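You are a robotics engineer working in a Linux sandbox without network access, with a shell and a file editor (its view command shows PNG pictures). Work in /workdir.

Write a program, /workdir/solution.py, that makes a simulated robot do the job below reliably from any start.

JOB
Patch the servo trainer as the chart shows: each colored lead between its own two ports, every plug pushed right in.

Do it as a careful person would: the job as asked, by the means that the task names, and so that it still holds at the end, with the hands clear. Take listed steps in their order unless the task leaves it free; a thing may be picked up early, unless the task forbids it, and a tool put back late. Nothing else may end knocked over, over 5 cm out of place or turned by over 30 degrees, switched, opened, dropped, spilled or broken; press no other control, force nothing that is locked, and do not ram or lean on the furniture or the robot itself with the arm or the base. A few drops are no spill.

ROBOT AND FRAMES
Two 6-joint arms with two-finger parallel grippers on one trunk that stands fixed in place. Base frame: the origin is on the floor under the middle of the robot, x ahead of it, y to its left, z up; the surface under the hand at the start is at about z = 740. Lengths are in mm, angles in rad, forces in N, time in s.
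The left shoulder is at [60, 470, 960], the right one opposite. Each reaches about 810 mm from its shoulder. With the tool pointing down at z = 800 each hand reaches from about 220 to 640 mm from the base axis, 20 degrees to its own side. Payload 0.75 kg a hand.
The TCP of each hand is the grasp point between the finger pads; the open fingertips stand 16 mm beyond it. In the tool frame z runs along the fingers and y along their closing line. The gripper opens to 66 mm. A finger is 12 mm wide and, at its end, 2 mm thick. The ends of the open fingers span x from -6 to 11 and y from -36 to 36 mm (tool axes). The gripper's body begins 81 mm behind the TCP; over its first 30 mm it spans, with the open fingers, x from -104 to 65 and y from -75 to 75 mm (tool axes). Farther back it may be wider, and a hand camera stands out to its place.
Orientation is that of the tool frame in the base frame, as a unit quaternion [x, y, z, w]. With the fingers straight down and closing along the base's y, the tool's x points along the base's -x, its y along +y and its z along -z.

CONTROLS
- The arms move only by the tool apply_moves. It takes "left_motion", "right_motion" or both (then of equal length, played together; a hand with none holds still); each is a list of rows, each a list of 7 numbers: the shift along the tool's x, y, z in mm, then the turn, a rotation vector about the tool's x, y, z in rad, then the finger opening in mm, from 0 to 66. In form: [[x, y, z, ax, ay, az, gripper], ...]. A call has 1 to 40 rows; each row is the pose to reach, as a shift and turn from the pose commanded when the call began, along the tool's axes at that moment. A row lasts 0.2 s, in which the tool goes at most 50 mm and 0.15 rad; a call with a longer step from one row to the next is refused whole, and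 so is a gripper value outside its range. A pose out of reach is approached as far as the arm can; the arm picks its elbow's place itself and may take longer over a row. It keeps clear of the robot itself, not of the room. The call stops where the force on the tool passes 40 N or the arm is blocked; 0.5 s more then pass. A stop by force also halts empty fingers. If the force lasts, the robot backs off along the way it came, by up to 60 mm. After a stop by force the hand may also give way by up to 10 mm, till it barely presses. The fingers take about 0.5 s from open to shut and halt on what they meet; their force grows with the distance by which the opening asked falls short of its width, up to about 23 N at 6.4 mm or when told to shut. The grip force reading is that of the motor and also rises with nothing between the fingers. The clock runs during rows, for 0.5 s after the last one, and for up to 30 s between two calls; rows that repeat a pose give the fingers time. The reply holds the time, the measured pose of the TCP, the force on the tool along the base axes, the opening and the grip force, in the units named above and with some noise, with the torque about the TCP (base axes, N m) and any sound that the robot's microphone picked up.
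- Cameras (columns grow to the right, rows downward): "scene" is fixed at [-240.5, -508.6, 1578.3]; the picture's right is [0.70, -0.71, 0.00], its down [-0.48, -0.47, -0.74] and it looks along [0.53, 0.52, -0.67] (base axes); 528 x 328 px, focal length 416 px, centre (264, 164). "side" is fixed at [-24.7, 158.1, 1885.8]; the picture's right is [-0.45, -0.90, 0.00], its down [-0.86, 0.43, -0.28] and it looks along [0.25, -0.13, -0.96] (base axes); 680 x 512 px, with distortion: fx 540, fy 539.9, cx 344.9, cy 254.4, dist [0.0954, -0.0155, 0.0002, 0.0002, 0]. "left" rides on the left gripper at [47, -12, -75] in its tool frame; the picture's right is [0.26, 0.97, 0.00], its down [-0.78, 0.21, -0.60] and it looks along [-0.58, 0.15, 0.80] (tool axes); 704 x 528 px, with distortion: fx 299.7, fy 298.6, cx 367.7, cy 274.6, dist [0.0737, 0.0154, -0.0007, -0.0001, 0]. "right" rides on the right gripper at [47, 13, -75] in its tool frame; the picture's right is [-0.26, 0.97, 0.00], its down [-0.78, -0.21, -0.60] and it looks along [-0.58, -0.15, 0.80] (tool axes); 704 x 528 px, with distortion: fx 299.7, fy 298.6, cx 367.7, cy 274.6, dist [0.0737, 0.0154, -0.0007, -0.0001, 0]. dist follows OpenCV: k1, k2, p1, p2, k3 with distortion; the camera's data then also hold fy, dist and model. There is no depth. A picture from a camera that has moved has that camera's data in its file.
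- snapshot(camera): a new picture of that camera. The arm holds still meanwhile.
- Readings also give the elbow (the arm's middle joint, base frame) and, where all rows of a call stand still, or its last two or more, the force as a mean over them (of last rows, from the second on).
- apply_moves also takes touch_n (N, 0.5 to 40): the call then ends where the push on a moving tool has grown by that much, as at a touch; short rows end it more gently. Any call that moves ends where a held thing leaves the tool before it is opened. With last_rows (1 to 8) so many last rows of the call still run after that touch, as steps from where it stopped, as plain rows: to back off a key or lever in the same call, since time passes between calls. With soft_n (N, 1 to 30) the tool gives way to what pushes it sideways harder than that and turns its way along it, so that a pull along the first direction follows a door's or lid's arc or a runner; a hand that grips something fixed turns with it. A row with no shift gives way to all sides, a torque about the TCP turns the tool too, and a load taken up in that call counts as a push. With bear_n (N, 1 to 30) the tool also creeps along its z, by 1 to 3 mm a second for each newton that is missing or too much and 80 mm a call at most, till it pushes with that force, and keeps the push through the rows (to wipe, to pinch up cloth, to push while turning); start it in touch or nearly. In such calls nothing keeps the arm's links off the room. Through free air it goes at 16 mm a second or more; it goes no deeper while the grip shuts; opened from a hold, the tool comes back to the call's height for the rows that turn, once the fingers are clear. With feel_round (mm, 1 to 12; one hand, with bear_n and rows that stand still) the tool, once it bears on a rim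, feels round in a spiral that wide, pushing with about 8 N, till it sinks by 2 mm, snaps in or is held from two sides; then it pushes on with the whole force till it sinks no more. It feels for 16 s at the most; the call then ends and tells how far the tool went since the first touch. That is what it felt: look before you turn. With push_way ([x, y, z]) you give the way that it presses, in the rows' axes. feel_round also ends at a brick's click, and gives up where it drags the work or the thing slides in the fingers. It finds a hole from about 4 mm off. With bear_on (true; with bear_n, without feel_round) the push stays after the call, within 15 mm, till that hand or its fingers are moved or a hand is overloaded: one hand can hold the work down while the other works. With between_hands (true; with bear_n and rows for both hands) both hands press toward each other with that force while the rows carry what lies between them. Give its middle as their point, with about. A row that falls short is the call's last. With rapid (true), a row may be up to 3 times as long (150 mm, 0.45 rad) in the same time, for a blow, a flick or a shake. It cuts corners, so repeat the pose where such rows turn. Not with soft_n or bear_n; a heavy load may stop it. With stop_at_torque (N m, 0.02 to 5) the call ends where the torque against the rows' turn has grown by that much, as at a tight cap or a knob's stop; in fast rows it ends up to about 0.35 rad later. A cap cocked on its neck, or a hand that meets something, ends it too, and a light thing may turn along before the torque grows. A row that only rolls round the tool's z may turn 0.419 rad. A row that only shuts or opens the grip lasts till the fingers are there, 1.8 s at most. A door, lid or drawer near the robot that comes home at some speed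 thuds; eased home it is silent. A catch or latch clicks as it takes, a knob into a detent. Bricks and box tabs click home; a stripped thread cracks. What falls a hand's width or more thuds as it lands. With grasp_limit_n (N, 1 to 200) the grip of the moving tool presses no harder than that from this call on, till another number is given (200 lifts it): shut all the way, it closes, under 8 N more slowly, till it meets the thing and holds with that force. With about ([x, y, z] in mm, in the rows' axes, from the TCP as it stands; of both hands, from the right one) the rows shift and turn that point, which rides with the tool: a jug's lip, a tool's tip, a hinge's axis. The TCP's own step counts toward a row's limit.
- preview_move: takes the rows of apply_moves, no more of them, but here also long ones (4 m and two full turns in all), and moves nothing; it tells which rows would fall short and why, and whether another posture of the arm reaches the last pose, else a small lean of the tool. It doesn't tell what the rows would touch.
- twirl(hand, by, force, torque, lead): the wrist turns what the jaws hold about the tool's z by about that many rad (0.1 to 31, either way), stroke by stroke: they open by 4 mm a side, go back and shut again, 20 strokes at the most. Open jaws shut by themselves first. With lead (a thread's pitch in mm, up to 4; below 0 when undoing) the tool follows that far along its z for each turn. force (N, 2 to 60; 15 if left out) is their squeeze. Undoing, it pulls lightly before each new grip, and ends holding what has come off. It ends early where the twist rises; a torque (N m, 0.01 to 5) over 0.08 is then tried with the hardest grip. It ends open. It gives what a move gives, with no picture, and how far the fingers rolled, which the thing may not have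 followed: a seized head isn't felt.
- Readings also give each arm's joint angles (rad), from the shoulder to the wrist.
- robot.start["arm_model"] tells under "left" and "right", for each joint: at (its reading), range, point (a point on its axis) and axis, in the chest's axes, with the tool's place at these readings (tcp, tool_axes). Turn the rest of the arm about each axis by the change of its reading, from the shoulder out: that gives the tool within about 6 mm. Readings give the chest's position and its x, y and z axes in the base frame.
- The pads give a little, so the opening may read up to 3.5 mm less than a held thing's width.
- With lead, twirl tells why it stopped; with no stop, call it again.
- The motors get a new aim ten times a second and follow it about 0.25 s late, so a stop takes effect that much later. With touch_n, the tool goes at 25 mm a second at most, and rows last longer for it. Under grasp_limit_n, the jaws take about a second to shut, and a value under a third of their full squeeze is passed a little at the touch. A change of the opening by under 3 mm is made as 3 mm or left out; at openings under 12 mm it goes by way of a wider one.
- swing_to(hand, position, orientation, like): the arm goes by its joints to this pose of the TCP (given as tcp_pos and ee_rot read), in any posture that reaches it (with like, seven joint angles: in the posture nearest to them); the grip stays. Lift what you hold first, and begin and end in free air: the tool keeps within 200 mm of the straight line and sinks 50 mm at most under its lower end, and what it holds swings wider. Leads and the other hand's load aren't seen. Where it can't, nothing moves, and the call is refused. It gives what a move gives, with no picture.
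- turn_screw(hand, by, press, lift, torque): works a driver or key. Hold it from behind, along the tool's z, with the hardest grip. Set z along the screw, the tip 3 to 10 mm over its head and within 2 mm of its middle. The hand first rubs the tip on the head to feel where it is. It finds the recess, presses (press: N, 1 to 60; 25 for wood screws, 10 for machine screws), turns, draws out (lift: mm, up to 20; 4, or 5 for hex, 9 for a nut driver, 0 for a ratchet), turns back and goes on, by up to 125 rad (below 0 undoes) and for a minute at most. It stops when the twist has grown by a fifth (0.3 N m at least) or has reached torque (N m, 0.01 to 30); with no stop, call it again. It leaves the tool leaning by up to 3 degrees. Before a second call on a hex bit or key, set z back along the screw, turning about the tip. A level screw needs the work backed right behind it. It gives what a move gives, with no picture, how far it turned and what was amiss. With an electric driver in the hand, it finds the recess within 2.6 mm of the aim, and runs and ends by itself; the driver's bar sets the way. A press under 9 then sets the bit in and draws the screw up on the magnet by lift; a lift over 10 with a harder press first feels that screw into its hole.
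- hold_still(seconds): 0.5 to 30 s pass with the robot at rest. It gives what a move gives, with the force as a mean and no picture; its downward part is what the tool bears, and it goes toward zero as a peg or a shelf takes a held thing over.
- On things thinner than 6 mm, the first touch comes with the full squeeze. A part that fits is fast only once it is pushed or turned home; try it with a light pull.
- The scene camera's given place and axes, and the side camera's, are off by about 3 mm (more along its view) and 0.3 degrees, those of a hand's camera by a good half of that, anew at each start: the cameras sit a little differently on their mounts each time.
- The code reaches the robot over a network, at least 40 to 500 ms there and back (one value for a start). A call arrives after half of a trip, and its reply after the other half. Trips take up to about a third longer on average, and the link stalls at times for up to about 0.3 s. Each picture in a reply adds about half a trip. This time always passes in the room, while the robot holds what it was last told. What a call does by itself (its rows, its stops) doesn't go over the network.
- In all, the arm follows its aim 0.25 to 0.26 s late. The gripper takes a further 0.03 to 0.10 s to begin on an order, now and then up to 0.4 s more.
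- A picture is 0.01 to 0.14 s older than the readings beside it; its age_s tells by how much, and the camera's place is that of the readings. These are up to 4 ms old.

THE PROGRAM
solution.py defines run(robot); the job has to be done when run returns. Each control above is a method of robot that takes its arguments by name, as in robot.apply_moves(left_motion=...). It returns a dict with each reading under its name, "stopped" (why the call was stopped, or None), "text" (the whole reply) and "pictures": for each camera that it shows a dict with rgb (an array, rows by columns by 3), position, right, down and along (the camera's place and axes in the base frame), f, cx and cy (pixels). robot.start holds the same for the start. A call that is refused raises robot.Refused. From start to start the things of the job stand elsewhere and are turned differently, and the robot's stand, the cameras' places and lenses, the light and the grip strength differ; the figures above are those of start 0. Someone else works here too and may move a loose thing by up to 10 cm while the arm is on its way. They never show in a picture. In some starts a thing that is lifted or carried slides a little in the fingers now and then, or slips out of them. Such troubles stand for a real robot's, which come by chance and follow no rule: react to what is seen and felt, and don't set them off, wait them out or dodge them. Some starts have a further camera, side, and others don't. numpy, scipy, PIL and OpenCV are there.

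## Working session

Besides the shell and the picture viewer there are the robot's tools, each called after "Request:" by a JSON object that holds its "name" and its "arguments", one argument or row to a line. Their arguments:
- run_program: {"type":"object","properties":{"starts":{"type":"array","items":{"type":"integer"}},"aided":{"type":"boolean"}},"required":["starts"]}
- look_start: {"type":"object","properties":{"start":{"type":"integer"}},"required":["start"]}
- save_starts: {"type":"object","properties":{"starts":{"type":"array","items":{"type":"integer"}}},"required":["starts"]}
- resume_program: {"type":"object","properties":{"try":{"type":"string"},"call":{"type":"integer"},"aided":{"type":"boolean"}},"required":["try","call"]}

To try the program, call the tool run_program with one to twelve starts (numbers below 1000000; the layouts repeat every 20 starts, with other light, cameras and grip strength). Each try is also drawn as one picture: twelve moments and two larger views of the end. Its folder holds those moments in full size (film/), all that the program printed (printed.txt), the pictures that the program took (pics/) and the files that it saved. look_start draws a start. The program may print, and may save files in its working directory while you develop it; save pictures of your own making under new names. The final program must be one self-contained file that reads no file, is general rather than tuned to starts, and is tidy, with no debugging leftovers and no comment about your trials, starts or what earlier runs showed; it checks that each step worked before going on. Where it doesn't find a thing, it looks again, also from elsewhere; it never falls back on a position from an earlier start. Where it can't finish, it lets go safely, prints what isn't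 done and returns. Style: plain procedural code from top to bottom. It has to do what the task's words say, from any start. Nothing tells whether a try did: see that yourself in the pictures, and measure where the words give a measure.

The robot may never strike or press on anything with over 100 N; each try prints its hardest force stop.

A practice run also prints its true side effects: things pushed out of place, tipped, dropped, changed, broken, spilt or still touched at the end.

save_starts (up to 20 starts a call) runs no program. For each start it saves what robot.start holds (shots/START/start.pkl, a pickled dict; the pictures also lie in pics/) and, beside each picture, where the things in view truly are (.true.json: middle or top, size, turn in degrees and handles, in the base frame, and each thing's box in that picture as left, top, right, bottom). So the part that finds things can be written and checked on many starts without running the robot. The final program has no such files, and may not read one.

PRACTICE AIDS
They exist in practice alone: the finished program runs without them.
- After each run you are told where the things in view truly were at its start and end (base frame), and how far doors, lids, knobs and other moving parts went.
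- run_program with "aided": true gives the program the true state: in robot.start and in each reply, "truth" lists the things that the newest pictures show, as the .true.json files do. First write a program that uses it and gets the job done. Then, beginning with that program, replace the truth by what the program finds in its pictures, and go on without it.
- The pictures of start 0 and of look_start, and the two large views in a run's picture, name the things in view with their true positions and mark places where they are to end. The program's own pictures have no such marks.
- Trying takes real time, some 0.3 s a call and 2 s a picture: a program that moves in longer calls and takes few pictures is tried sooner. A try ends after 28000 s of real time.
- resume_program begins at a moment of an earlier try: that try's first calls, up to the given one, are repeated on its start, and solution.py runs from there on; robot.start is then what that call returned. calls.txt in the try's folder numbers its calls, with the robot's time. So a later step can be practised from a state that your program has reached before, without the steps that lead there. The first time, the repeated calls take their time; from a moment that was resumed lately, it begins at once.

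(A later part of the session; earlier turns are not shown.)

View /workdir/v/a.png

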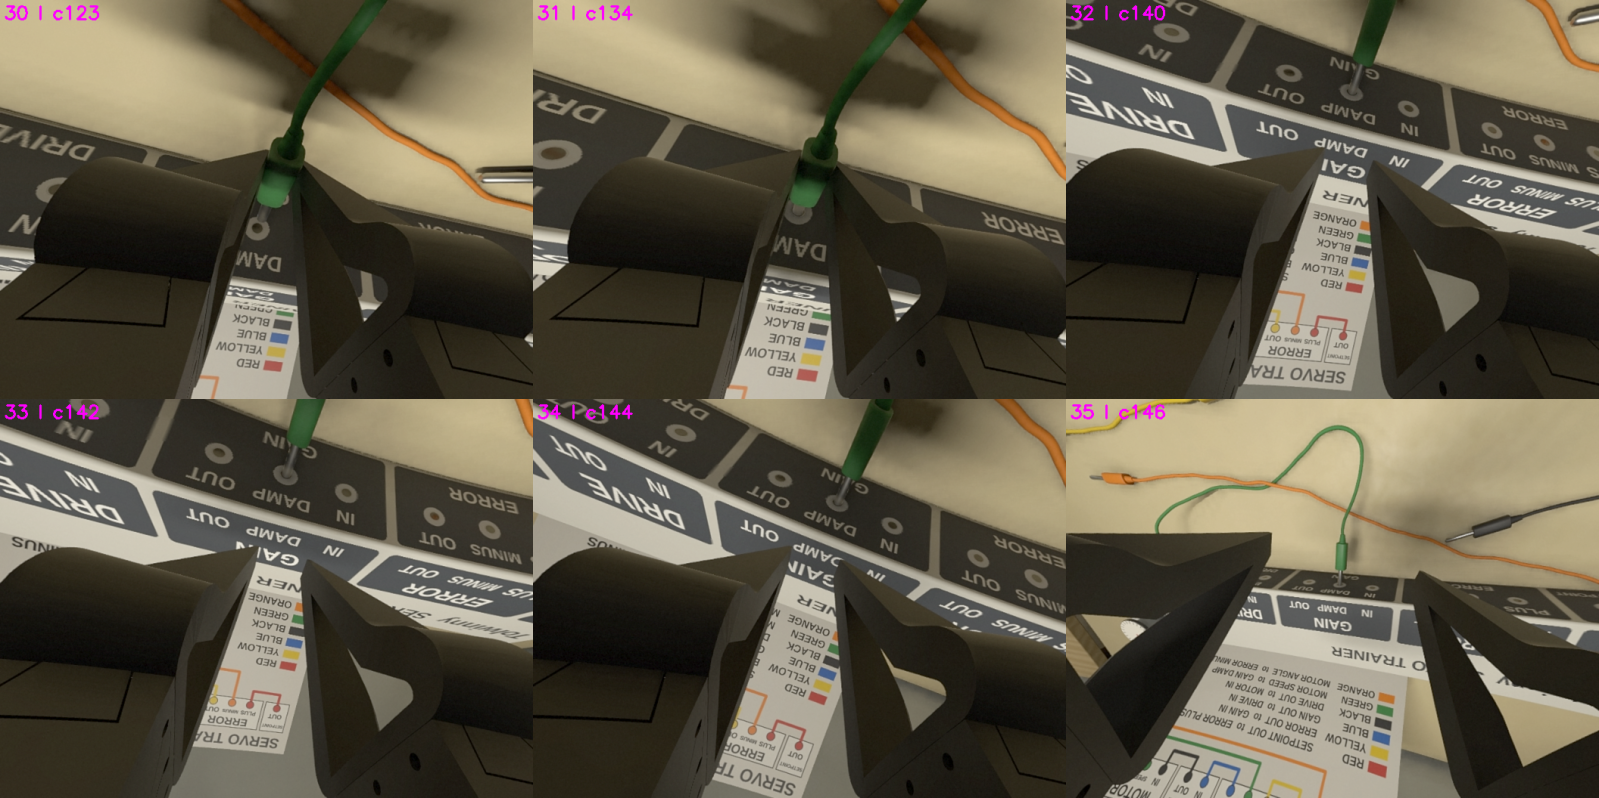

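```bash
cd /workdir; for r in runs/013* runs/014*; do echo $r; python3 - $r <<'E'
import sys,re
L=open(sys.argv[1]+'/log.txt').read().split('\n')
job=None;out=''
for l in L:
    if ' JOB ' in l: job=re.search(r'JOB (\w+).*-> (\d+) (\w+)',l).groups()
    m=re.search(r'v(\d+)\] socket (\d+) (\S+) (.*)',l)
    if m: sock=m.groups()
    if '] feed' in l:
        if out: print(out)
        out=f"{job[0]:6} {job[1]:2} {job[2][0]} v{sock[0]:3} n{sock[1]:3} {sock[2]:4} {sock[3]:17} "+re.search(r'\]\] (\[[^\[\]]*\]) \[\[',l).group(1)[-24:]+' F'+l[l.rindex('['):];need=True
    if '] tip' in l: out+=' tip'+l[l.rindex('['):]
    if '] seated' in l and out and need: out+=f" | {sock[3]} "+l.split('seated')[1][-28:];need=False
print(out)
E
done
```

```text
runs/013_start23
orange 11 r v26  n27  0.9  [ 1.   1.  -0.5]  , 7.3, 11.8, 14.5, 18.5] F[-13.3  -3.6   1.6] tip[17.4  0.3  1.2] | [ 1.5  0.8 -0.5] orange 17.3 h35 s0.88 e12 p2
orange 2  l v35  n41  0.89 [ 0.8 -0.3 -0.3]  [-3.5, -1.8, -1.1, -1.0] F[-14.7   9.6   3.9]
orange 2  l v37  n40  0.91 [ 0.8 -0.4 -0.1]   12.1, 14.9, 15.0, 15.0] F[-23.8  13.8   3.3] tip[ 7.1 -0.5 17.4]
orange 2  l v40  n42  0.91 [ 0.8 -0.2 -0.2]  [-4.4, -3.2, -3.1, -3.1] F[-13.4   6.5   4.9]
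orange 2  l v42  n37  0.92 [ 0.9 -0.2 -0.1]   14.0, 14.9, 15.3, 15.4] F[-21.2  11.5   5.8] tip[14.9 -0.2  2.1] | [1.  0.3 0. ] orange 19.4 h36 s0.90 e12 p6
blue   7  r v49  n37  0.77 [-8.1  1.6  3.7]  3.3, 5.6, 6.7, 6.7, 6.7] F[-11.9  -8.9   2. ]
blue   7  r v51  n34  0.67 [-5.3  0.2  1.4]  3, 5.4, 9.4, 14.3, 18.6] F[-10.9  -5.7   1.1] tip[18.  -0.2  0.4] | [1.1 0.2 0.3]  blue 14.6 h36 s0.90 e13 p4
blue   6  r v59  n38  0.51 [ 1.   0.6 -0.8]  [-4.2, -1.4, -0.9, -0.8] F[-14.9  -8.6   5.8]
blue   6  r v61  n38  0.53 [ 1.   0.4 -0.7]   13.8, 15.1, 15.6, 15.6] F[-9.5 -0.5 -3. ] tip[14.3  0.4  1.7] | [1.  0.4 0.4]  blue 17.9 h33 s0.77 e17 p4
red    1  l v68  n25  0.57 [ 1.  -0.2 -0.4]  .9, -0.3, 1.3, 1.3, 1.5] F[-3.2  0.9 -5.9]
red    1  l v70  n29  0.66 [ 0.9 -0.2 -0.3]  0.7, 1.0, 2.1, 2.4, 2.9] F[-1.8 -1.5 -1.6]
red    1  l v72  n37  1.0  [ 0.6  0.2 -0.3]  [-4.3, -3.6, -4.0, -3.6] F[ 3.1 -9.1 -5. ]
red    1  l v74  n27  0.73 [ 1.   0.1 -0.6]  .2, -1.5, 0.1, 0.3, 0.8] F[-3.6 -4.1 -1. ]
red    1  l v76  n24  0.67 [ 1.2  0.  -0.5]  6, 3.4, 6.3, 12.5, 19.2] F[-6.9  1.5 -4.1] tip[20.1 -7.1  9.1]
red    1  l v86  n22  0.59 [ 0.8 -0.1 -0.1]  4.5, 7.3, 8.0, 8.1, 8.1] F[-11.7   2.7  -5.8]
red    1  l v88  n31  0.86 [ 0.7 -0.3 -0.2]  1.4, 3.3, 4.6, 4.6, 4.7] F[-5.5 -0.8 -2.9]
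red    1  l v90  n32  0.89 [ 0.7 -0.2 -0.1]  [-5.3, -5.4, -5.3] F[-8.7  3.1 -4.8]
red    1  l v92  n20  0.83 [ 0.7 -0.2 -0.5]  [-5.4, -5.6, -5.3] F[ 1.5 -6.8 -3.9]
red    1  l v94  n19  0.83 [0. 0. 0.]        [-4.5, -3.7, -3.9, -3.9] F[-1.  -4.3 -6.1]
red    1  l v96  n29  0.88 [ 0.6 -0.1 -0.2]   -5.3, -4.4, -4.4, -4.3] F[-6.9  0.2 -3. ]
green  10 r v124 n16  0.52 [0. 0. 0.]        0, 4.9, 7.5, 11.4, 17.4] F[-11.   -3.9   1. ] tip[16.7  0.7  0.7] | [ 1.6  0.6 -0.3]  green 16.3 h24 s0.67 e12 p5
green  5  l v346 n75  0.82 [ 0.3 -0.3  0.5]   -1.3, -0.2, -0.5, -0.5] F[  3.7 -10.3  -3.7]
green  5  l v348 n75  0.86 [ 0.6 -0.1  0.5]  , 7.7, 10.7, 10.6, 10.9] F[-8.5  0.6 -8.9]
green  5  l v350 n66  0.85 [ 0.4 -0.   0.7]   -1.4, -0.4, -0.4, -0.5] F[ 1.7 -9.6 -5.2]
green  5  l v352 n67  0.87 [ 0.3 -0.2  0.3]  .6, -2.0, 0.7, 0.8, 1.0] F[  7.5 -13.7  -3.2]
green  5  l v354 n63  0.85 [ 0.4 -0.2  0.2]  [-4.3, -1.1, -1.1, -0.8] F[-0.7 -6.4 -5.8]
green  5  l v356 n64  0.85 [ 0.4 -0.2  0.3]  [-3.3, 0.0, 0.4, 0.7] F[-11.1   8.5  -4.7]
yellow 3  l v517 n23  0.5  [-1.2 -1.8  0.1]  [-3.5, -0.7, -0.8, -0.7] F[-3.6 -2.7 -5.1]
yellow 3  l v519 n29  0.62 [-0.6 -1.5 -2.7]  [-3.7, -1.2, -1.0, -0.9] F[-14.3   9.3   4.1]
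yellow 3  l v521 n24  0.53 [-1.3 -0.8  0.4]   10.1, 13.0, 15.1, 18.1] F[-11.5   7.    1.8] tip[17.9  0.1  0.5] | [0.7 0.2 0.1] yellow 17.2 h33 s0.85 e12 p3
yellow 4  l v580 n60  0.81 [ 0.1 -0.7  0.4]  [-3.1, -0.6, -0.5, 0.1] F[-11.5   7.8  -2.9]
yellow 4  l v582 n55  0.8  [-0.1 -0.8  0.4]  [-3.8, -1.4, -1.0, -1.0] F[-9.4  7.  -5. ]
yellow 4  l v584 n57  0.81 [-0.1 -0.5  0.5]  [-4.5, -1.2, -1.1, -1.3] F[ 0.5 -6.1 -6.8]
yellow 4  l v586 n61  0.82 [ 0.2 -0.7  0.2]   10.2, 13.8, 16.1, 17.5] F[-17.1  13.7   7.6] tip[17.5 -0.4  0.7] | [0.4 0.2 0.6] yellow 19.2 h35 s0.81 e16 p2
runs/014_start21
 tip[ 0.5 -0.1  0.1] tip[ 0.1 -0.1  0.6]
green  10 r v24  n23  0.59 [0.8 0.3 0.3]     , 9.0, 11.2, 16.5, 18.4] F[-19.4  -8.5   3.6] tip[-0.2 -0.2  1. ] tip[18.   0.2  0.2] | [ 0.6  0.5 -0. ] 18.8 h49 s1.00 e25 r10 p6 t2 tip[0.3 0.2 0.9] tip[-0.  -0.2  0.6]
green  5  l v30  n37  0.69 [-5.5 -1.3  1.4]  2, 5.6, 7.9, 16.1, 19.0] F[-17.4  13.    3.1] tip[-0.2  0.3 -0.1] tip[18.2  0.7 -0.2] | [2.  0.5 0.1] en 26.0 h1 s0.02 e0 r0 p2 t0 tip[-0.1 -0.   0.4] tip[-0.1  0.   0.6]
orange 11 r v46  n21  0.55 [0.9 0.1 0.1]     7, 5.4, 9.3, 14.3, 17.6] F[-15.8  -5.7   3.9] tip[-0.3 -0.2  0.9] tip[17.2  0.4  1. ] | [0.5 0.4 0.3]  18.8 h41 s0.85 e22 r7 p7 t4 tip[0.3 0.3 0.6] tip[0.3 0.  0.5]
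yellow 3  l v58  n21  0.84 [ 1.  -0.3 -0.5]  , 8.6, 12.0, 15.1, 18.3] F[-14.1   5.9   0.5] tip[ 0.2 -0.1 -0.6] tip[18.3  0.3 -0.8] | [ 1.6  0.7 -0.6]  17.7 h39 s0.81 e21 r7 p4 t1 tip[ 0.5  0.2 -0. ] tip[ 0.1 -0.1  0.2]
orange 2  l v72  n21  0.88 [ 0.9 -0.5 -0.9]  5, 3.5, 7.8, 11.8, 17.5] F[-13.7   4.8   2.1] tip[ 0.  -0.2 -0.8] tip[17.4  0.1 -0.1] | [ 1.6  0.7 -1.2]  18.2 h42 s0.88 e20 r7 p5 t2 tip[-1.9 -0.3  0.2] tip[ 0.1 -0.2  0.2]
red    1  l v78  n27  0.84 [ 1.2 -0.  -1.1]  , 7.9, 11.9, 15.8, 18.1] F[-17.3   4.1   3. ] tip[ 0.2  0.4 -6.5] tip[17.6 -0.1 -6.4] | [ 1.4  0.1 -1.2]  17.6 h39 s0.89 e20 r5 p2 t0 tip[ 0.1  0.  -0.2] tip[ 0.2 -0.  -0.1]
red    0  l v84  n26  0.81 [ 0.8 -0.2 -1.5]  , 8.1, 11.3, 14.6, 17.2] F[-14.    1.    1.2] tip[-0.  -0.1 -6. ] tip[16.8  0.1 -4.7] | [ 1.1  0.3 -1.6]  17.3 h38 s0.90 e15 r0 p3 t1 tip[ 0.  -0.1 -0.1] tip[0.1 0.2 0. ]
black  9  r v90  n15  0.54 [0. 0. 0.]        , 8.7, 11.8, 16.8, 18.7] F[-18.9  -9.9   3. ] tip[ 0.1  0.1 -0.1] tip[18.8  1.   0.2] | [0.4 0.2 0. ]  18.5 h32 s0.67 e11 r6 p5 t3 tip[ 0.9  0.  -5.4] tip[-0.1  0.1  0.1]
black  8  r v98  n62  0.9  [0.3 0.5 0.6]     , 7.3, 11.6, 16.6, 18.9] F[-17.4 -12.5   3.8] tip[-0.  -0.   0.6] tip[18.3  0.1 -0.7] | [0.6 0.3 0.3] 17.9 h38 s0.78 e14 r10 p4 t2 tip[-0.3 -0.4  0.1] tip[0.  0.  0.3]
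blue   7  r v106 n19  0.46 [0. 0. 0.]        5.6, 7.3, 8.5, 8.9, 9.2] F[-24.  -16.3   8.6] tip[-0.9  0.4  5.9]
blue   7  r v107 n20  0.53 [-5.3  0.6  1. ]   12.8, 14.8, 15.1, 14.9] F[-10.7  -1.8  -7.7] tip[-0.5  0.1  6.6] tip[12.7  0.2  2.1] | [0.4 0.3 0.1] ue 30.0 h0 s0.00 e0 r0 p7 t3 tip[-0.2  0.3  0.4] tip[-0.1  0.2  0.7]
blue   7  r v137 n31  0.79 [0.4 0.2 0.2]     , 7.2, 12.0, 15.9, 17.5] F[-20.2 -15.3   4.4] tip[-0.2 -0.2  0.8] tip[17.1  0.6  0.2] | [0.4 0.2 0.2]  17.4 h46 s0.96 e24 r9 p6 t3 tip[-1.8 -0.3  4.1] tip[-0.2 -0.1  0.5]
yellow 4  l v154 n46  0.85 [ 1.  -0.7 -0.2]  5, 2.8, 7.9, 12.6, 18.9] F[-16.3   8.4   3.4] tip[-0.4  0.2 -0.1] tip[18.1 -0.4 -0.4] | [ 1.8  0.4 -0.3]  18.3 h39 s0.81 e19 r4 p7 t2
runs/014_start23
 tip[ 0.1 -0.1 -0.4] tip[-0.   0.1  0.4]
orange 11 r v24  n21  0.62 [ 2.1  0.9 -0.5]  , 8.2, 11.1, 15.6, 17.5] F[-18.1  -1.4   3. ] tip[-0.1 -0.1 -0.9] tip[16.9  0.2  0.2] | [ 2.2  0.7 -0.5]  18.5 h40 s0.85 e19 r5 p6 t3 tip[1.1 0.1 1.4] tip[ 0.  -0.4  0.8]
orange 2  l v30  n23  0.53 [-1.6  1.   0.3]  3.6, 0.2, 2.8, 3.0, 3.1] F[-16.5   9.2   5.4] tip[-0.2  0.2  0.2]
orange 2  l v31  n20  0.5  [-1.7  0.9  0.5]  5.2, 8.3, 9.5, 9.6, 9.7] F[-22.6  12.3   6.5] tip[-1.4  0.  -5.5]
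orange 2  l v32  n25  0.76 [ 0.4 -0.4 -0.2]  [-2.8, -1.7, -1.5, -1.4] F[-13.2   8.2   3.3] tip[-0.1  0.  -0. ]
orange 2  l v33  n39  0.89 [ 0.8 -0.2  0.2]  .8, -0.4, 0.4, 0.9, 1.3] F[-2.2 -2.3 -8.2] tip[-0.2 -0.  -0.4]
orange 2  l v34  n30  0.67 [ 0.9 -0.3 -0.2]  [-2.8, -2.7, -2.6] F[-6.7  1.  -6.7] tip[-0.   0.1  0.2]
orange 2  l v35  n42  0.91 [ 0.8 -0.2  0.3]  [-4.4, -2.3, -2.4, -2.1] F[-12.7   5.4   4. ] tip[1.2 0.2 0.7] tip[-0.1  0.  -0.1]
orange 2  l v39  n20  0.74 [ 0.3 -0.3  0.2]  .0, -0.6, 1.7, 1.9, 2.1] F[-19.1  11.1   4.8] tip[-0.   0.4  1. ]
orange 2  l v40  n20  0.87 [ 1.1 -0.1  0. ]  2.4, 0.8, 3.2, 3.6, 3.9] F[-4.6 -0.8 -5.9] tip[ 0.  -0.2 -0.8]
orange 2  l v41  n20  0.77 [ 1.3 -0.3 -0.2]  .1, -1.5, 0.6, 0.6, 0.9] F[-5.7 -2.7 -4.5] tip[-0.1 -0.   0. ]
orange 2  l v42  n21  0.88 [ 1.1 -0.3  0.1]  3, 8.6, 9.8, 10.0, 10.1] F[-6.4 -3.5 -3.5] tip[-0.1 -0.4 -0.7]
orange 2  l v43  n20  0.74 [ 1.2 -0.  -0. ]  [-4.2, -0.2, 0.3, 0.5] F[-12.4   5.8  -5.7] tip[-0.2 -0.1  0. ]
orange 2  l v44  n16  0.59 [0. 0. 0.]        .7, -2.1, 1.5, 1.9, 2.0] F[ 5.1 -8.6 -7.5] tip[ 0.8  0.  -0.2] tip[ 0.1 -0.1 -0.2]
orange 2  l v48  n24  0.53 [ 0.9 -0.1 -0. ]  [-2.5, 1.1, 1.3, 1.3] F[-19.9  11.4   6.7] tip[-0.   0.   0.3]
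orange 2  l v49  n41  0.93 [ 1.1 -0.4  0.1]  .1, 5.3, 9.4, 9.9, 10.3] F[-22.6  13.7   6.9] tip[-0.3 -0.1  0.5]
orange 2  l v50  n28  0.57 [-1.6  0.9  0.6]  1.9, 0.7, 2.6, 3.2, 3.2] F[-9.1  3.9 -7.4] tip[-0.1  0.1  0.3]
orange 2  l v51  n31  0.72 [ 1.  -0.4 -0. ]  , 9.9, 11.8, 12.0, 12.3] F[-23.3  14.    5.5] tip[-0.3  0.3  0.6] tip[12.2 -0.3  0.6] | [ 1.2  0.1 -0.2] ge 18.7 h3 s0.07 e3 r3 p6 t2 tip[0.6 0.7 6. ] tip[-0.1  0.2  0.1]
orange 2  l v59  n18  0.55 [0. 0. 0.]        , 7.6, 12.1, 16.1, 21.1] F[-11.7   8.4   2.3] tip[-3.2 -0.1  4.9] tip[18.4  0.5  1.7] | [ 1.3  0.2 -0.1]  16.1 h39 s0.97 e16 r2 p5 t3 tip[ 0.4 -0.2 -0.8] tip[ 0.2  0.1 -0.2]
blue   6  r v65  n36  0.51 [ 1.1  0.8 -0.7]  4.1, 8.1, 8.9, 9.4, 9.2] F[-2.7  8.3 -2.8] tip[ 0.6 -0.6  2.3]
blue   6  r v66  n54  0.75 [-0.4 -0.  -2.3]   10.6, 12.1, 12.3, 12.3] F[-17.1 -11.   -4.8] tip[-0.2 -0.5  0.8] tip[11.5  1.5  2.1] | [1.4 0.6 0.6] e 9.6 h31 s0.78 e15 r0 p5 t0 tip[ 0.5 -0.1 -1.1] tip[ 0.6  0.  -0.6]
blue   7  r v72  n28  0.51 [-7.9  1.8  3. ]  5.5, 7.5, 8.3, 8.4, 8.3] F[-10.3  -2.3  -5.5] tip[-0.1  0.   0.1]
blue   7  r v73  n37  0.64 [-8.8  2.2  3.6]  4.3, 8.2, 9.6, 9.4, 9.3] F[-9.4  0.5 -5.2] tip[-0.1 -0.   1.8]
blue   7  r v74  n33  0.61 [-8.7  1.8  3.3]  2, 4.5, 7.7, 14.7, 19.9] F[-12.3  -9.    2.4] tip[-0.3 -0.1 -0.9] tip[19.4 -1.  -1.9] | [1.5 0.5 0.2] e 28.4 h3 s0.06 e3 r3 p13 t5 tip[ 1.1 -0.3  9.6] tip[-1.4 -0.4 -3.1]
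blue   7  r v82  n26  0.9  [ 1.4  0.5 -0.1]  , 9.7, 12.0, 14.0, 18.9] F[-15.4  -8.7   1.7] tip[-2.7 -0.1 14.8] tip[17.  -0.2 10.5] tip[ 0.9 -0.4  0.8] tip[ 1.1 -0.5 -3.4]
blue   7  r v87  n24  0.46 [-3.8  1.5  0.9]  7, 8.1, 9.1, 16.6, 21.9] F[-13.4 -10.8   4. ] tip[-0.3 -0.2  0.9] tip[21.1 -0.9 -0.6] | [1.7 0.3 0. ]  14.8 h35 s0.73 e15 r1 p8 t3 tip[2.8 0.  2.6] tip[-0.2 -0.2  0.3]
red    1  l v93  n25  0.62 [ 1.2  0.3 -0.3]  , 9.0, 11.5, 15.8, 18.6] F[-16.5   8.5   2.9] tip[-0.5  0.1  1.2] tip[18.3 -0.4  0. ] | [ 1.2  0.3 -0.1]  19.0 h42 s0.88 e18 r3 p3 t1 tip[ 0.1 -0.  -0.2] tip[-0.  -0.   0.4]
green  10 r v99  n20  0.61 [ 2.1  0.6 -0.8]  , 9.1, 11.7, 16.2, 18.2] F[-17.2  -4.3   2.7] tip[-0.   0.  -0.4] tip[17.8  0.9  0.4] | [ 2.3  0.7 -0.6]  18.7 h45 s0.96 e21 r6 p7 t3 tip[ 2.   0.5 -0.5] tip[ 0.2 -0.1 -0. ]
red    0  l v105 n18  0.86 [0. 0. 0.]        , 9.1, 12.0, 16.5, 18.7] F[-17.2   5.1   2.7] tip[-0.1  0.1 -0.3] tip[18.7  0.2 -0.1] | [ 1.1  0.  -0.2]  19.0 h38 s0.95 e16 r1 p4 t1 tip[1.  0.5 1.2] tip[ 0.  -0.1  0.7]
green  5  l v111 n76  0.83 [1.  0.2 0.5]      10.3, 11.2, 11.3, 11.3] F[-19.9  17.8   7.6] tip[1.2 0.2 6.4] tip[12.9  1.   1.4] | [1.2 0.6 0.6] en 29.3 h7 s0.14 e6 r6 p7 t3 tip[0.8 0.2 1.2] tip[-0.2 -0.   0.4]
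green  5  r v122 n53  0.93 [1.  1.  0.3]     7, 6.6, 9.1, 12.6, 17.5] F[-12.3  -9.8   0.6] tip[-0.2 -0.2  0.1] tip[17.2  0.1  0.7] | [1.1 0.8 0.4]  17.6 h41 s0.85 e17 r2 p6 t1 tip[1.1 0.1 0.3] tip[0.5 0.  1.7]
yellow 3  l v130 n19  0.83 [0. 0. 0.]         14.4, 15.2, 15.2, 15.3] F[-16.4   8.6  -8.8] tip[-0.6  0.5 -0.2] tip[14.5  0.8 -1.5] | [ 1.5 -0.2  0. ] ow 27.3 h4 s0.08 e4 r1 p6 t3 tip[ 0.3 -0.1  2.1] tip[-0.8 -0.1  0.5]
yellow 3  l v138 n26  0.87 [ 1.4 -0.3 -0.1]  , 8.5, 11.1, 16.2, 18.0] F[-19.5  12.    2.4] tip[-0.5  0.   0.2] tip[17.4 -0.5 -0.1] | [ 1.4  0.2 -0. ]  18.7 h43 s0.96 e20 r6 p6 t2 tip[3.  0.2 2.6] tip[-0.2 -0.1  0.6]
yellow 4  l v144 n34  0.72 [ 0.9 -0.1  0.5]  , 7.8, 11.2, 12.8, 17.1] F[-14.5  10.    1.3] tip[-1.9  0.  -1.8] tip[15.5 -0.1 -1.4] | [1.1 0.4 0.5]  16.8 h36 s0.73 e18 r5 p8 t2 tip[ 0.2  0.1 -0.7] tip[ 0.1  0.2 -0.2]
black  9  r v153 n29  0.88 [ 1.6  0.5 -0.5]  , 8.9, 11.3, 12.0, 12.0] F[-21.1  -5.7   4.1] tip[0.1 0.3 1.6] tip[11.4  0.4  0.1] | [ 1.7  0.3 -0.3] ck 21.4 h6 s0.13 e5 r1 p7 t4 tip[ 1.2  0.4 -0.6] tip[ 0.4  0.3 -0.2]
black  8  r v163 n30  0.58 [-1.3 -0.5 -0.1]  8, 6.3, 9.2, 14.1, 19.0] F[-11.2  -5.1   0.8] tip[ 0.  -0.1 -0.7] tip[18.9  1.7 -0.1] | [ 1.6  0.4 -0. ]  17.3 h35 s0.73 e12 r9 p5 t2 tip[ 0.7  0.1 -0.1] tip[-0.3 -0.1 -0.6]
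black  9  r v170 n18  0.62 [0. 0. 0.]        7, 6.1, 9.3, 16.1, 19.3] F[-14.4  -5.3   3.8] tip[-5.   0.1 -0.1] tip[19.1 -2.4 -1.4] | [ 2.   0.6 -0.4] k 20.7 h6 s0.13 e6 r0 p11 t4 tip[0.7 0.  0.5] tip[ 0.   0.1 -0. ]
black  9  r v181 n17  0.55 [0. 0. 0.]        , 9.7, 12.4, 16.2, 19.2] F[-15.3  -6.2   1.6] tip[ 0.1 -0.  -0.6] tip[19.   1.2 -0.5] | [ 1.8  0.4 -0.4]  17.7 h36 s0.75 e12 r8 p7 t4
runs/014_start24
 tip[0.3 0.1 0.7] tip[-0.2  0.1  0.5]
green  10 r v24  n14  0.5  [0. 0. 0.]        , 8.6, 12.4, 17.0, 19.3] F[-18.3  -8.3   2.9] tip[-0.1 -0.2  0.3] tip[19.1 -0.1 -0.6] | [ 1.1 -0.9 -0.5]  18.7 h41 s0.85 e17 r2 p5 t3 tip[ 1.9 -0.2  1.1] tip[-0.1 -0.1  0.5]
green  5  l v30  n18  0.56 [0. 0. 0.]        , 6.9, 11.3, 15.6, 19.2] F[-15.9  10.6   1. ] tip[-0.3  0.  -0. ] tip[18.7  0.3 -0.2] | [ 2.   0.7 -0.8]  17.9 h48 s0.98 e24 r9 p6 t2 tip[1.3 0.4 2.2] tip[-0.2  0.2  0.8]
blue   6  r v36  n51  0.51 [ 1.9 -1.3  0.6]  5, 6.1, 9.2, 12.7, 17.1] F[-15.  -12.8   2.5] tip[-0.  -0.4  0.8] tip[16.8  0.7  0.6] | [ 2.2  0.3 -0.6]  16.5 h40 s0.82 e21 r6 p4 t0 tip[-0.5  0.1 -0.1] tip[-0.1  0.2  0.5]
blue   7  r v43  n21  0.38 [0. 0. 0.]        , 9.1, 12.9, 13.1, 13.6] F[-7.7  1.2 -4.9] tip[-0.1 -0.5  1.5] tip[13.3  0.1  0.6] | [ 2.4 -1.2  0.5] ue 30.0 h0 s0.00 e0 r0 p8 t2 tip[ 0.1 -0.1  0.1] tip[ 0.  -0.   0.4]
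orange 11 r v52  n24  0.63 [ 0.5 -0.6 -0.2]  , 8.7, 11.6, 16.4, 18.0] F[-19.2  -7.1   4.1] tip[-0.1  0.   0.1] tip[18.   0.6 -0.9] | [ 0.4 -0.8 -0.2]  18.8 h39 s0.81 e20 r7 p8 t4 tip[1.4 0.3 0.7] tip[-0.   0.1 -0.1]
orange 2  l v62  n27  0.9  [ 1.1  0.4 -0.5]  7, 6.2, 9.4, 13.6, 17.3] F[-15.6   5.2   0.9] tip[-0.  -0.2 -0. ] tip[17.3 -0.   0.1] | [ 1.4  1.  -1. ]  17.6 h44 s0.94 e21 r6 p7 t3 tip[1.5 0.3 0.7] tip[-0.  -0.1 -0.1]
red    0  l v69  n28  0.85 [0.8 0.5 0.1]     0, 6.5, 9.4, 14.3, 17.6] F[-14.4   3.9   2.2] tip[-0.2  0.   0.3] tip[17.4  0.2 -0.5] | [ 1.2  0.6 -0.6]  17.8 h42 s0.93 e20 r5 p5 t2 tip[ 1.  -0.3  0.9] tip[ 0.  -0.4  0. ]
red    1  l v77  n26  0.65 [ 1.5  1.  -0.7]  , 9.2, 13.0, 15.9, 17.8] F[-17.8   4.4   2. ] tip[-0.3  0.2 -0.5] tip[17.2 -0.2  0.2] | [ 1.4  0.8 -0.1]  18.9 h43 s0.91 e20 r5 p4 t1 tip[-0.9 -0.6  0.3] tip[-0.2 -0.   0.7]
black  9  r v85  n14  0.44 [0. 0. 0.]        , 6.5, 10.9, 13.6, 19.5] F[-16.7  -8.2   1.6] tip[-0.2 -0.2 -6.1] tip[19.4 -0.3 -6.1] | [ 1.6 -0.8 -0.4]  21.6 h24 s0.50 e14 r6 p9 t3 tip[-3.9 -0.7  7.5] tip[-0.4  0.2 -0.1]
blue   7  r v91  n19  0.46 [0. 0. 0.]         13.9, 15.8, 17.0, 17.5] F[-15.9  -9.7   4.1] tip[-3.5 -0.2  2.1] tip[13.7 -0.6 -0.5] | [ 2.6 -1.   0.2] ue 30.0 h0 s0.00 e0 r0 p7 t1 tip[-6.4 -0.1 21.8] tip[-0.3 -0.2 -0.8] tip[0.  0.  0.1]
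black  8  r v106 n53  0.93 [1.5 0.1 0.1]     7, 6.0, 9.4, 12.5, 17.5] F[-15.  -11.2   1.5] tip[-0.2  0.  -0.2] tip[17.1  0.1  0.1] | [ 2.3 -1.  -0.2]  27.5 h24 s0.49 e12 r8 p3 t0 tip[ 1.9 -0.  -0.2] tip[ 0.1 -0.1 -0.2]
yellow 3  l v117 n27  0.9  [ 1.8  1.  -0.8]  , 9.1, 11.8, 16.2, 18.4] F[-18.4   5.7   2.1] tip[ 0.2 -0.1  0.2] tip[18.4 -0.3 -0.4] | [ 1.8  0.9 -0.7]  19.0 h39 s0.83 e21 r6 p5 t2 tip[1.4 0.  2. ] tip[-0.1 -0.2  1.1]
yellow 4  l v124 n51  0.77 [ 0.9  0.2 -0.4]  , 8.9, 11.5, 15.7, 17.9] F[-17.5   9.2   2.7] tip[-0.1  0.2  0.8] tip[17.8  0.1  1.1] | [2.3 1.  0.1]  19.0 h44 s0.92 e22 r7 p6 t3 tip[ 2.5 -0.5 -2.6] tip[-0.3 -0.1 -0.3]
blue   7  r v140 n28  0.55 [-4.9  1.3  3. ]  7, 6.9, 8.5, 13.3, 19.7] F[-9.9 -9.3  4.7] tip[-0.7 -0.3 -0.2] tip[18.8 -2.  -4.4] | [ 2.4 -1.3  0.4] ue 30.0 h0 s0.00 e0 r0 p9 t3
runs/014_start32
 tip[-0.6 -0.2 -0.6] tip[0. 0. 0.]
blue   7  r v24  n32  0.67 [-6.   1.5  1.6]  4, 5.3, 7.4, 12.6, 17.0] F[-15.3 -12.4   2.7] tip[-0.1 -0.2  0.1] tip[16.6 -0.8 -0.4] | [ 0.7 -0.1  0.4] ue 19.4 h2 s0.04 e2 r2 p5 t1 tip[-0.7  0.1 -0.8] tip[0.1 0.1 0.1]
blue   6  r v37  n36  0.61 [0.1 0.2 0.3]     , 8.0, 11.5, 16.6, 18.5] F[-20.3 -17.2   4.9] tip[-0.2 -0.4  0.5] tip[18.   0.6  1.3] | [0.8 0.3 0.5]  19.0 h45 s0.94 e23 r8 p7 t2 tip[ 0.1 -0.4  0.7] tip[-0.4  0.1  0.2]
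blue   7  r v44  n25  0.51 [-2.5  1.1  1.1]  , 5.9, 10.8, 15.0, 20.3] F[-12.8  -9.7   0.8] tip[-0.2 -0.1  0.1] tip[19.9 -0.2 -0.1] | [ 0.4 -0.1  0.5]  16.8 h42 s0.88 e18 r3 p5 t1 tip[1.  0.1 0.6] tip[ 0.  -0.1  0.4]
green  5  l v53  n41  0.68 [-4.7  3.   2. ]  8, 5.6, 7.0, 14.9, 18.0] F[-17.   14.5   2.7] tip[-0.1  0.4  0.6] tip[17.7 -2.3 -0.7] | [1.9 1.  0.5] en 30.0 h0 s0.00 e0 r0 p4 t1 tip[1.3 0.2 0.9] tip[-0.  -0.2  0.9]
yellow 3  l v64  n17  0.55 [0. 0. 0.]        .4, -0.7, 0.4, 0.5, 0.7] F[-11.6   4.5   5.7] tip[-0.1 -0.2  0.7]
yellow 3  l v65  n24  0.89 [0.9 1.2 0.5]      14.4, 16.4, 16.7, 16.7] F[-15.    5.7  -8.3] tip[-0.7 -0.  -0.6] tip[15.8  0.1  0.6] | [0.6 1.2 0.6]  17.8 h41 s0.87 e21 r7 p4 t1 tip[0.6 0.1 1. ] tip[ 0.5 -0.2  0.5]
green  5  l v75  n32  0.59 [1.1 1.1 0.2]     2.2, 2.9, 8.7, 9.3, 9.7] F[-20.6  16.4   4.7] tip[ 0.  -0.  -0.9]
green  5  l v76  n33  0.61 [-0.4  1.7  0.6]  0.5, 2.7, 4.4, 4.3, 4.4] F[-6.2  3.4 -5.8] tip[-0.2 -0.2 -0.4]
green  5  l v77  n32  0.56 [-0.9  1.2  0.8]  .4, -0.0, 2.2, 2.8, 2.9] F[-14.2  13.9   2.6] tip[-0.1 -0.1 -0.5]
green  5  l v78  n39  0.58 [-4.5  3.   1.5]  0.4, 3.9, 6.3, 6.4, 6.2] F[-16.3  14.5   4. ] tip[-0.2 -0.   0.3]
green  5  l v79  n32  0.56 [-1.1  1.2  0.9]  0.3, 2.3, 3.5, 3.7, 3.6] F[-11.    8.5  -5.5] tip[-0.   0.3 -0.1]
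green  5  l v80  n53  0.79 [1.5 0.5 0.6]     [-3.2, -0.3, 0.3, 0.5] F[-7.3  4.4 -6.4] tip[ 0.2 -0.1 -0. ] tip[ 0.  -0.3  1.1]
yellow 4  l v84  n41  0.59 [0.8 0.8 0.5]      11.3, 15.0, 16.9, 17.0] F[-20.7  14.6   5.2] tip[-0.1  0.2 -0.3] tip[16.8  0.1  0.9] | [1.5 0.8 1. ]  17.8 h41 s0.85 e19 r7 p6 t3 tip[ 0.1 -0.5 -1.2] tip[0.1 0.1 0. ]
black  9  r v95  n17  0.57 [0. 0. 0.]        .8, -0.2, 1.7, 1.9, 2.1] F[-19.4 -11.    5. ] tip[-0.1 -0.   0.3]
black  9  r v96  n24  0.83 [-0.2  0.5  0.1]  , 8.4, 10.0, 10.4, 10.4] F[-16.4  -4.5  -7.3] tip[-0.3  0.5 -1.1]
black  9  r v97  n26  0.87 [ 0.3  0.2 -0.2]  [-4.4, -0.6, -0.2, -0.1] F[-16.   -7.6   4. ] tip[0.1 0.2 0. ]
black  9  r v98  n14  0.45 [0. 0. 0.]        .8, 8.8, 9.8, 9.9, 10.1] F[-20.5  -8.8   6.1] tip[0.1 0.3 0.3]
black  9  r v99  n25  0.89 [0.1 0.4 0.1]      10.3, 11.0, 11.2, 11.5] F[-14.6  -4.6  -9.5] tip[-0.3 -0.1 -1. ] tip[10.9  0.8  0.5] | [ 0.3 -0.1 -0.1] 27.5 h23 s0.48 e12 r6 p12 t5 tip[-0.2  0.   0.6] tip[-0.   0.2 -0.2]
black  8  r v106 n41  0.8  [0.5 0.6 0.1]     4, 6.7, 9.4, 12.1, 17.1] F[-13.2  -7.6   1.7] tip[0.  0.  0.4] tip[16.9  0.5  0.7] | [0.3 0.1 0.1]  21.4 h31 s0.63 e10 r4 p3 t0 tip[-0.   0.3  0.1] tip[ 0.1 -0.2  1.2]
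orange 2  l v112 n42  0.88 [-0.1  0.8  0.4]   10.4, 12.9, 16.7, 17.2] F[-18.2   9.6   3. ] tip[-0.3 -0.   0.5] tip[17.1  0.3  0.8] | [-0.1  1.4  0.5]  18.7 h42 s0.89 e19 r6 p3 t2 tip[1.8 0.2 2.4] tip[-0.  -0.1  0.6]
red    0  l v118 n26  0.87 [-1.8  0.9  0.6]  , 9.1, 11.5, 15.5, 18.2] F[-20.2   7.    4.3] tip[-0.4  0.3  0.4] tip[18.   0.5  0.7] | [-1.7  1.   0.9]  19.0 h40 s1.00 e17 r2 p2 t1 tip[ 0.2 -0.1  0.2] tip[ 0.  -0.5  0.4]
red    1  l v125 n28  0.8  [-0.2  1.4  0.5]  , 8.5, 11.2, 15.4, 17.3] F[-19.1   7.3   2.9] tip[ 1.   0.4 -5.8] tip[18.3  0.3 -6.1] | [-0.6  1.4  0.4]  18.4 h38 s0.83 e17 r2 p1 t0 tip[0.  0.1 0.5] tip[ 0.4 -0.  -0.4]
green  5  r v131 n66  0.8  [0.4 1.  0.6]     [-3.2, 0.6, 1.3, 1.4] F[-4.   3.9 -3.5] tip[ 0.9 -0.3 -1.3]
green  5  r v132 n66  0.81 [0.3 1.  0.4]     , 9.1, 10.1, 10.4, 10.6] F[-19.6 -15.6   3.6] tip[  0.7   0.2 -11.7]
green  5  r v133 n82  0.75 [0.1 0.8 0.9]      -5.4, -1.1, -0.8, -0.3] F[-0.5  2.9 -7.6] tip[0.3 0.5 0.2]
green  5  r v134 n63  0.84 [0.1 1.4 1. ]     [-3.5, -0.6, -0.0, -0.0] F[-10.1  -8.5  -4.8] tip[-0.1  0.3 -0.2]
green  5  r v135 n71  0.85 [-0.1  1.2  0.7]   10.0, 11.1, 11.1, 11.1] F[-6.4  2.6 -7.7] tip[-0.1  0.  -0.4] tip[10.1  0.3  1.3] | [2.  1.3 0.7] en 19.1 h4 s0.08 e4 r4 p6 t1 tip[1.3 0.3 1.3] tip[-0.1 -0.1  0.5]
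green  5  l v143 n28  0.56 [1.  0.6 0.5]     5, 5.2, 8.8, 14.6, 18.9] F[-14.4  11.3   1.8] tip[0.4 0.1 0.7] tip[19.6  0.5 -1.8] | [2.5 1.1 1.4]  16.1 h41 s0.87 e21 r6 p2 t1 tip[0.5 0.  0.7] tip[0.1 0.3 1.9]
green  10 r v158 n27  0.77 [ 0.4  0.7 -0. ]   -1.4, -0.5, -0.4, -0.4] F[-10.9   0.6  -6.5] tip[-0.   0.3  0.5]
green  10 r v159 n27  0.71 [ 0.5  0.5 -0.1]  , 9.3, 12.7, 16.2, 18.0] F[-21.2  -6.6   4.9] tip[0.4 0.1 7.5] tip[18.4  1.1  8.3] tip[0.2 0.3 0.2]
green  10 r v161 n18  0.67 [0. 0. 0.]        1.8, 0.9, 2.0, 2.3, 2.4] F[-10.3  -0.4  -6.9] tip[-0.2  0.2  0.7]
green  10 r v162 n19  0.7  [0. 0. 0.]        .3, -0.4, 1.9, 2.2, 2.3] F[-10.9  -0.1  -6.1] tip[-0.2  0.2 -1.1]
green  10 r v163 n14  0.5  [0. 0. 0.]        2.9, 0.5, 1.7, 1.8, 2.0] F[-15.9  -4.1   3. ] tip[0.1 0.2 0.1]
green  10 r v164 n18  0.64 [0. 0. 0.]        1.1, 2.1, 2.9, 3.1, 3.1] F[-21.5  -5.9   5.9] tip[-0.6 -0.4 -2.4] tip[-0.2  0.1  0.4]
green  10 r v168 n26  0.76 [0.4 0.3 0.1]     , 9.0, 12.6, 16.4, 18.2] F[-19.8  -6.6   5. ] tip[-0.4 -0.1  0.1] tip[17.4  0.5 -0. ] | [ 0.3  0.  -0.3]  17.9 h36 s0.75 e16 r2 p7 t3 tip[-0.  -0.5 -0. ] tip[-0.  0. -0.]
orange 11 r v214 n18  0.75 [0. 0. 0.]        3, 6.6, 9.0, 13.1, 17.0] F[-13.6  -3.5   0.8] tip[-0.1  0.1 -0.8] tip[16.6  0.6  0.1] | [-0.2 -0.1 -0.1]  17.9 h44 s0.92 e22 r7 p9 t4
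```

```bash
cd /workdir; cat t30.py; awk -F'[][ ]' '$2>=100 && $2<=260' runs/014_start23/log.txt | cut -c1-220
```

```text
exec(open('off.py').read())
LOG,V=load(sys.argv[1])
a,b=int(sys.argv[2]),int(sys.argv[3]);port=int(sys.argv[4]) if len(sys.argv)>4 else None
np.set_printoptions(precision=1)
for i in range(a-1,b):
    n,k,r=LOG[i]
    if n=='snapshot': print(i+1,'snap');continue
    hand=k.get('hand') or [x for x in k if x.endswith('_motion')][0][:-7]
    take_readings(r);T=hand_pose(hand)
    fr=port_pose(port) if port is not None else S['trainer']
    rows=k.get(hand+'_motion',[])
    print(i+1,n[:5],hand[0],len(rows),'tcp',(inv(fr)@T)[:3,3],'corner',carry(inv(fr)@T,[-3,0,16]),'F',S[hand]['force'],'op',S[hand]['opening'],'q',np.round(S[hand]['q'],2).tolist(),'elbow',r[hand+'_elbow'] if len(sys.argv)>5 else '',(r['stopped'] or '')[:30])
[100 v26] push True 0:14.4/8/-1 5:16.9/12/-0 5:17.6/14/-1 10:18.2/23/-1 15:18.4/31/-1 20:24.2/23/1 20:29.5/26/1 [0.4 1.1]
[108 v27] search done; missing set()
[108 v27] JOB orange (-120,335,7.0,93) -> 2 left (-3, 25, 0, 0) 0.0 True False -107.0
[110 v28] hover (-122,335,6.7,93) h45 s0.96 e22 r7 p16 t4 ((4, 25, 0, 0), np.float32(4.0)) True
[115 v28] grip [-0.8 -0.6  0.2] 12.9 [-2.   2.2  5.6]
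[119 v29] grip check h21 s1.00 e15 r5 p8 t3 47 [1.1 0.1 0.8] [ 0.2 -0.7 -0.1] tip [1.1 0.1 1.4]
[122 v30] grip check h22 s0.96 e17 r6 p11 t3 53 [ 0.  -0.1  0.2] [ 0.2 -0.8 -0.3] tip [ 0.  -0.4  0.8]
[122 v30] socket 23 0.53 [-1.6  1.   0.3]
[129 v30] feed [[-3.6, -1.1, 1.3]] [-3.6, 0.2, 2.8, 3.0, 3.1] [[3.1, -0.8, 0.2]] [-16.5   9.2   5.4]
[132 v31]    other h18 s0.82 e15 r5 p9 t1 43 43
[132 v31] grip check h18 s0.82 e15 r5 p9 t1 43 [-0.2  0.1  0.1] [-1.3 -0.2  0.1] tip [-0.2  0.2  0.2]
[132 v31] socket 20 0.5 [-1.7  0.9  0.5]
[143 v31] feed [[-3.8, -0.1, 3.0]] [-3.8, -0.6, 2.5, 4.8, 5.2, 8.3, 9.5, 9.6, 9.7] [[9.7, -1.4, 6.5]] [-22.6  12.3   6.5]
[146 v32]    other h22 s1.00 e15 r5 p10 t5 52 36
[146 v32] grip check h22 s1.00 e15 r5 p10 t5 52 [-1.  -0.1  0.3] [-1.   7.1  0.2] tip [-1.4  0.  -5.5]
[146 v32] socket 25 0.76 [ 0.4 -0.4 -0.2]
[152 v32] feed [[-2.8, 1.2, -1.2]] [-2.8, -1.7, -1.5, -1.4] [[-1.4, -1.1, -4.3]] [-13.2   8.2   3.3]
[155 v33] grip check h22 s0.96 e16 r6 p11 t5 54 [-0.1 -0.1  0. ] [0.6 0.1 0.1] tip [-0.1  0.  -0. ]
[155 v33] socket 39 0.89 [ 0.8 -0.2  0.2]
[164 v33] feed [[-3.7, 1.6, 0.3]] [-3.7, -2.3, -0.8, -0.4, 0.4, 0.9, 1.3] [[1.3, -0.2, 2.4]] [-2.2 -2.3 -8.2]
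[167 v34] grip check h22 s0.96 e16 r6 p11 t5 54 [-0.2 -0.   0. ] [0.  0.5 0. ] tip [-0.2 -0.  -0.4]
[167 v34] socket 30 0.67 [ 0.9 -0.3 -0.2]
[172 v34] feed [[-2.8, -4.9, 0.8]] [-2.8, -2.7, -2.6] [[-2.6, -4.5, 0.9]] [-6.7  1.  -6.7]
[175 v35] grip check h22 s1.00 e15 r5 p9 t4 50 [-0.   0.   0.1] [-0.2 -0.2  0.1] tip [-0.   0.1  0.2]
[175 v35] socket 42 0.91 [ 0.8 -0.2  0.3]
[181 v35] feed [[-4.4, 1.0, 2.7]] [-4.4, -2.3, -2.4, -2.1] [[-2.1, -1.6, 4.8]] [-12.7   5.4   4. ]
[182 v35] lay down at (-135,160,9.6,0)
[191 v36] search done; missing set()
[191 v36] JOB orange (-126,166,7.0,-10) -> 2 left (-3, 15, 0, 0) 0.5 True False -107.0
[193 v37] hover (-127,166,6.8,-10) h43 s0.91 e19 r5 p7 t0 ((-3, 15, 0, 0), np.float32(2.2)) True
[198 v37] grip [ 0.4 -1.6 -0.6] 12.8 [-3.4  4.5  3.8]
[202 v38] grip check h27 s0.96 e21 r9 p7 t0 55 [1.2 0.3 0.6] [-0.  -0.1 -0.1] tip [1.2 0.2 0.7]
[205 v39] grip check h27 s1.00 e21 r7 p14 t4 66 [-0.1  0.  -0. ] [-0.8  0.1 -0. ] tip [-0.1  0.  -0.1]
[205 v39] socket 20 0.74 [ 0.3 -0.3  0.2]
[212 v39] feed [[-4.0, 0.7, 0.8]] [-4.0, -0.6, 1.7, 1.9, 2.1] [[2.1, -1.7, -1.4]] [-19.1  11.1   4.8]
[215 v40] grip check h24 s0.89 e19 r7 p14 t4 61 [-0.   0.1  0.2] [-0.7 -1.   0.4] tip [-0.   0.4  1. ]
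[215 v40] socket 20 0.87 [ 1.1 -0.1  0. ]
[222 v40] feed [[-2.4, -1.1, 3.3]] [-2.4, 0.8, 3.2, 3.6, 3.9] [[3.9, 0.1, 3.2]] [-4.6 -0.8 -5.9]
[225 v41] grip check h25 s0.93 e20 r7 p14 t4 63 [ 0.  -0.1 -0.1] [ 0.1  0.9 -0.1] tip [ 0.  -0.2 -0.8]
[225 v41] socket 20 0.77 [ 1.3 -0.3 -0.2]
[232 v41] feed [[-5.1, 0.8, -5.4]] [-5.1, -1.5, 0.6, 0.6, 0.9] [[0.9, -3.0, -1.0]] [-5.7 -2.7 -4.5]
[235 v42] grip check h25 s0.93 e21 r7 p8 t0 54 [-0.1  0.  -0. ] [ 0.3 -0.  -0.1] tip [-0.1 -0.   0. ]
[235 v42] socket 21 0.88 [ 1.1 -0.3  0.1]
[246 v42] feed [[-4.0, 1.6, 0.6]] [-4.0, 0.4, 1.8, 2.0, 8.3, 8.6, 9.8, 10.0, 10.1] [[10.1, -0.5, 2.5]] [-6.4 -3.5 -3.5]
[249 v43] grip check h24 s0.92 e19 r8 p11 t1 55 [-0.1 -0.1  0. ] [ 0.8  0.9 -0.4] tip [-0.1 -0.4 -0.7]
[249 v43] socket 20 0.74 [ 1.2 -0.  -0. ]
[255 v43] feed [[-4.2, -1.4, 1.2]] [-4.2, -0.2, 0.3, 0.5] [[0.5, -4.1, 2.2]] [-12.4   5.8  -5.7]
[258 v44] grip check h23 s0.88 e19 r7 p14 t4 60 [-0.2  0.   0.1] [-0.3  0.  -0.1] tip [-0.2 -0.1  0. ]
[258 v44] socket 16 0.59 [0. 0. 0.]
```

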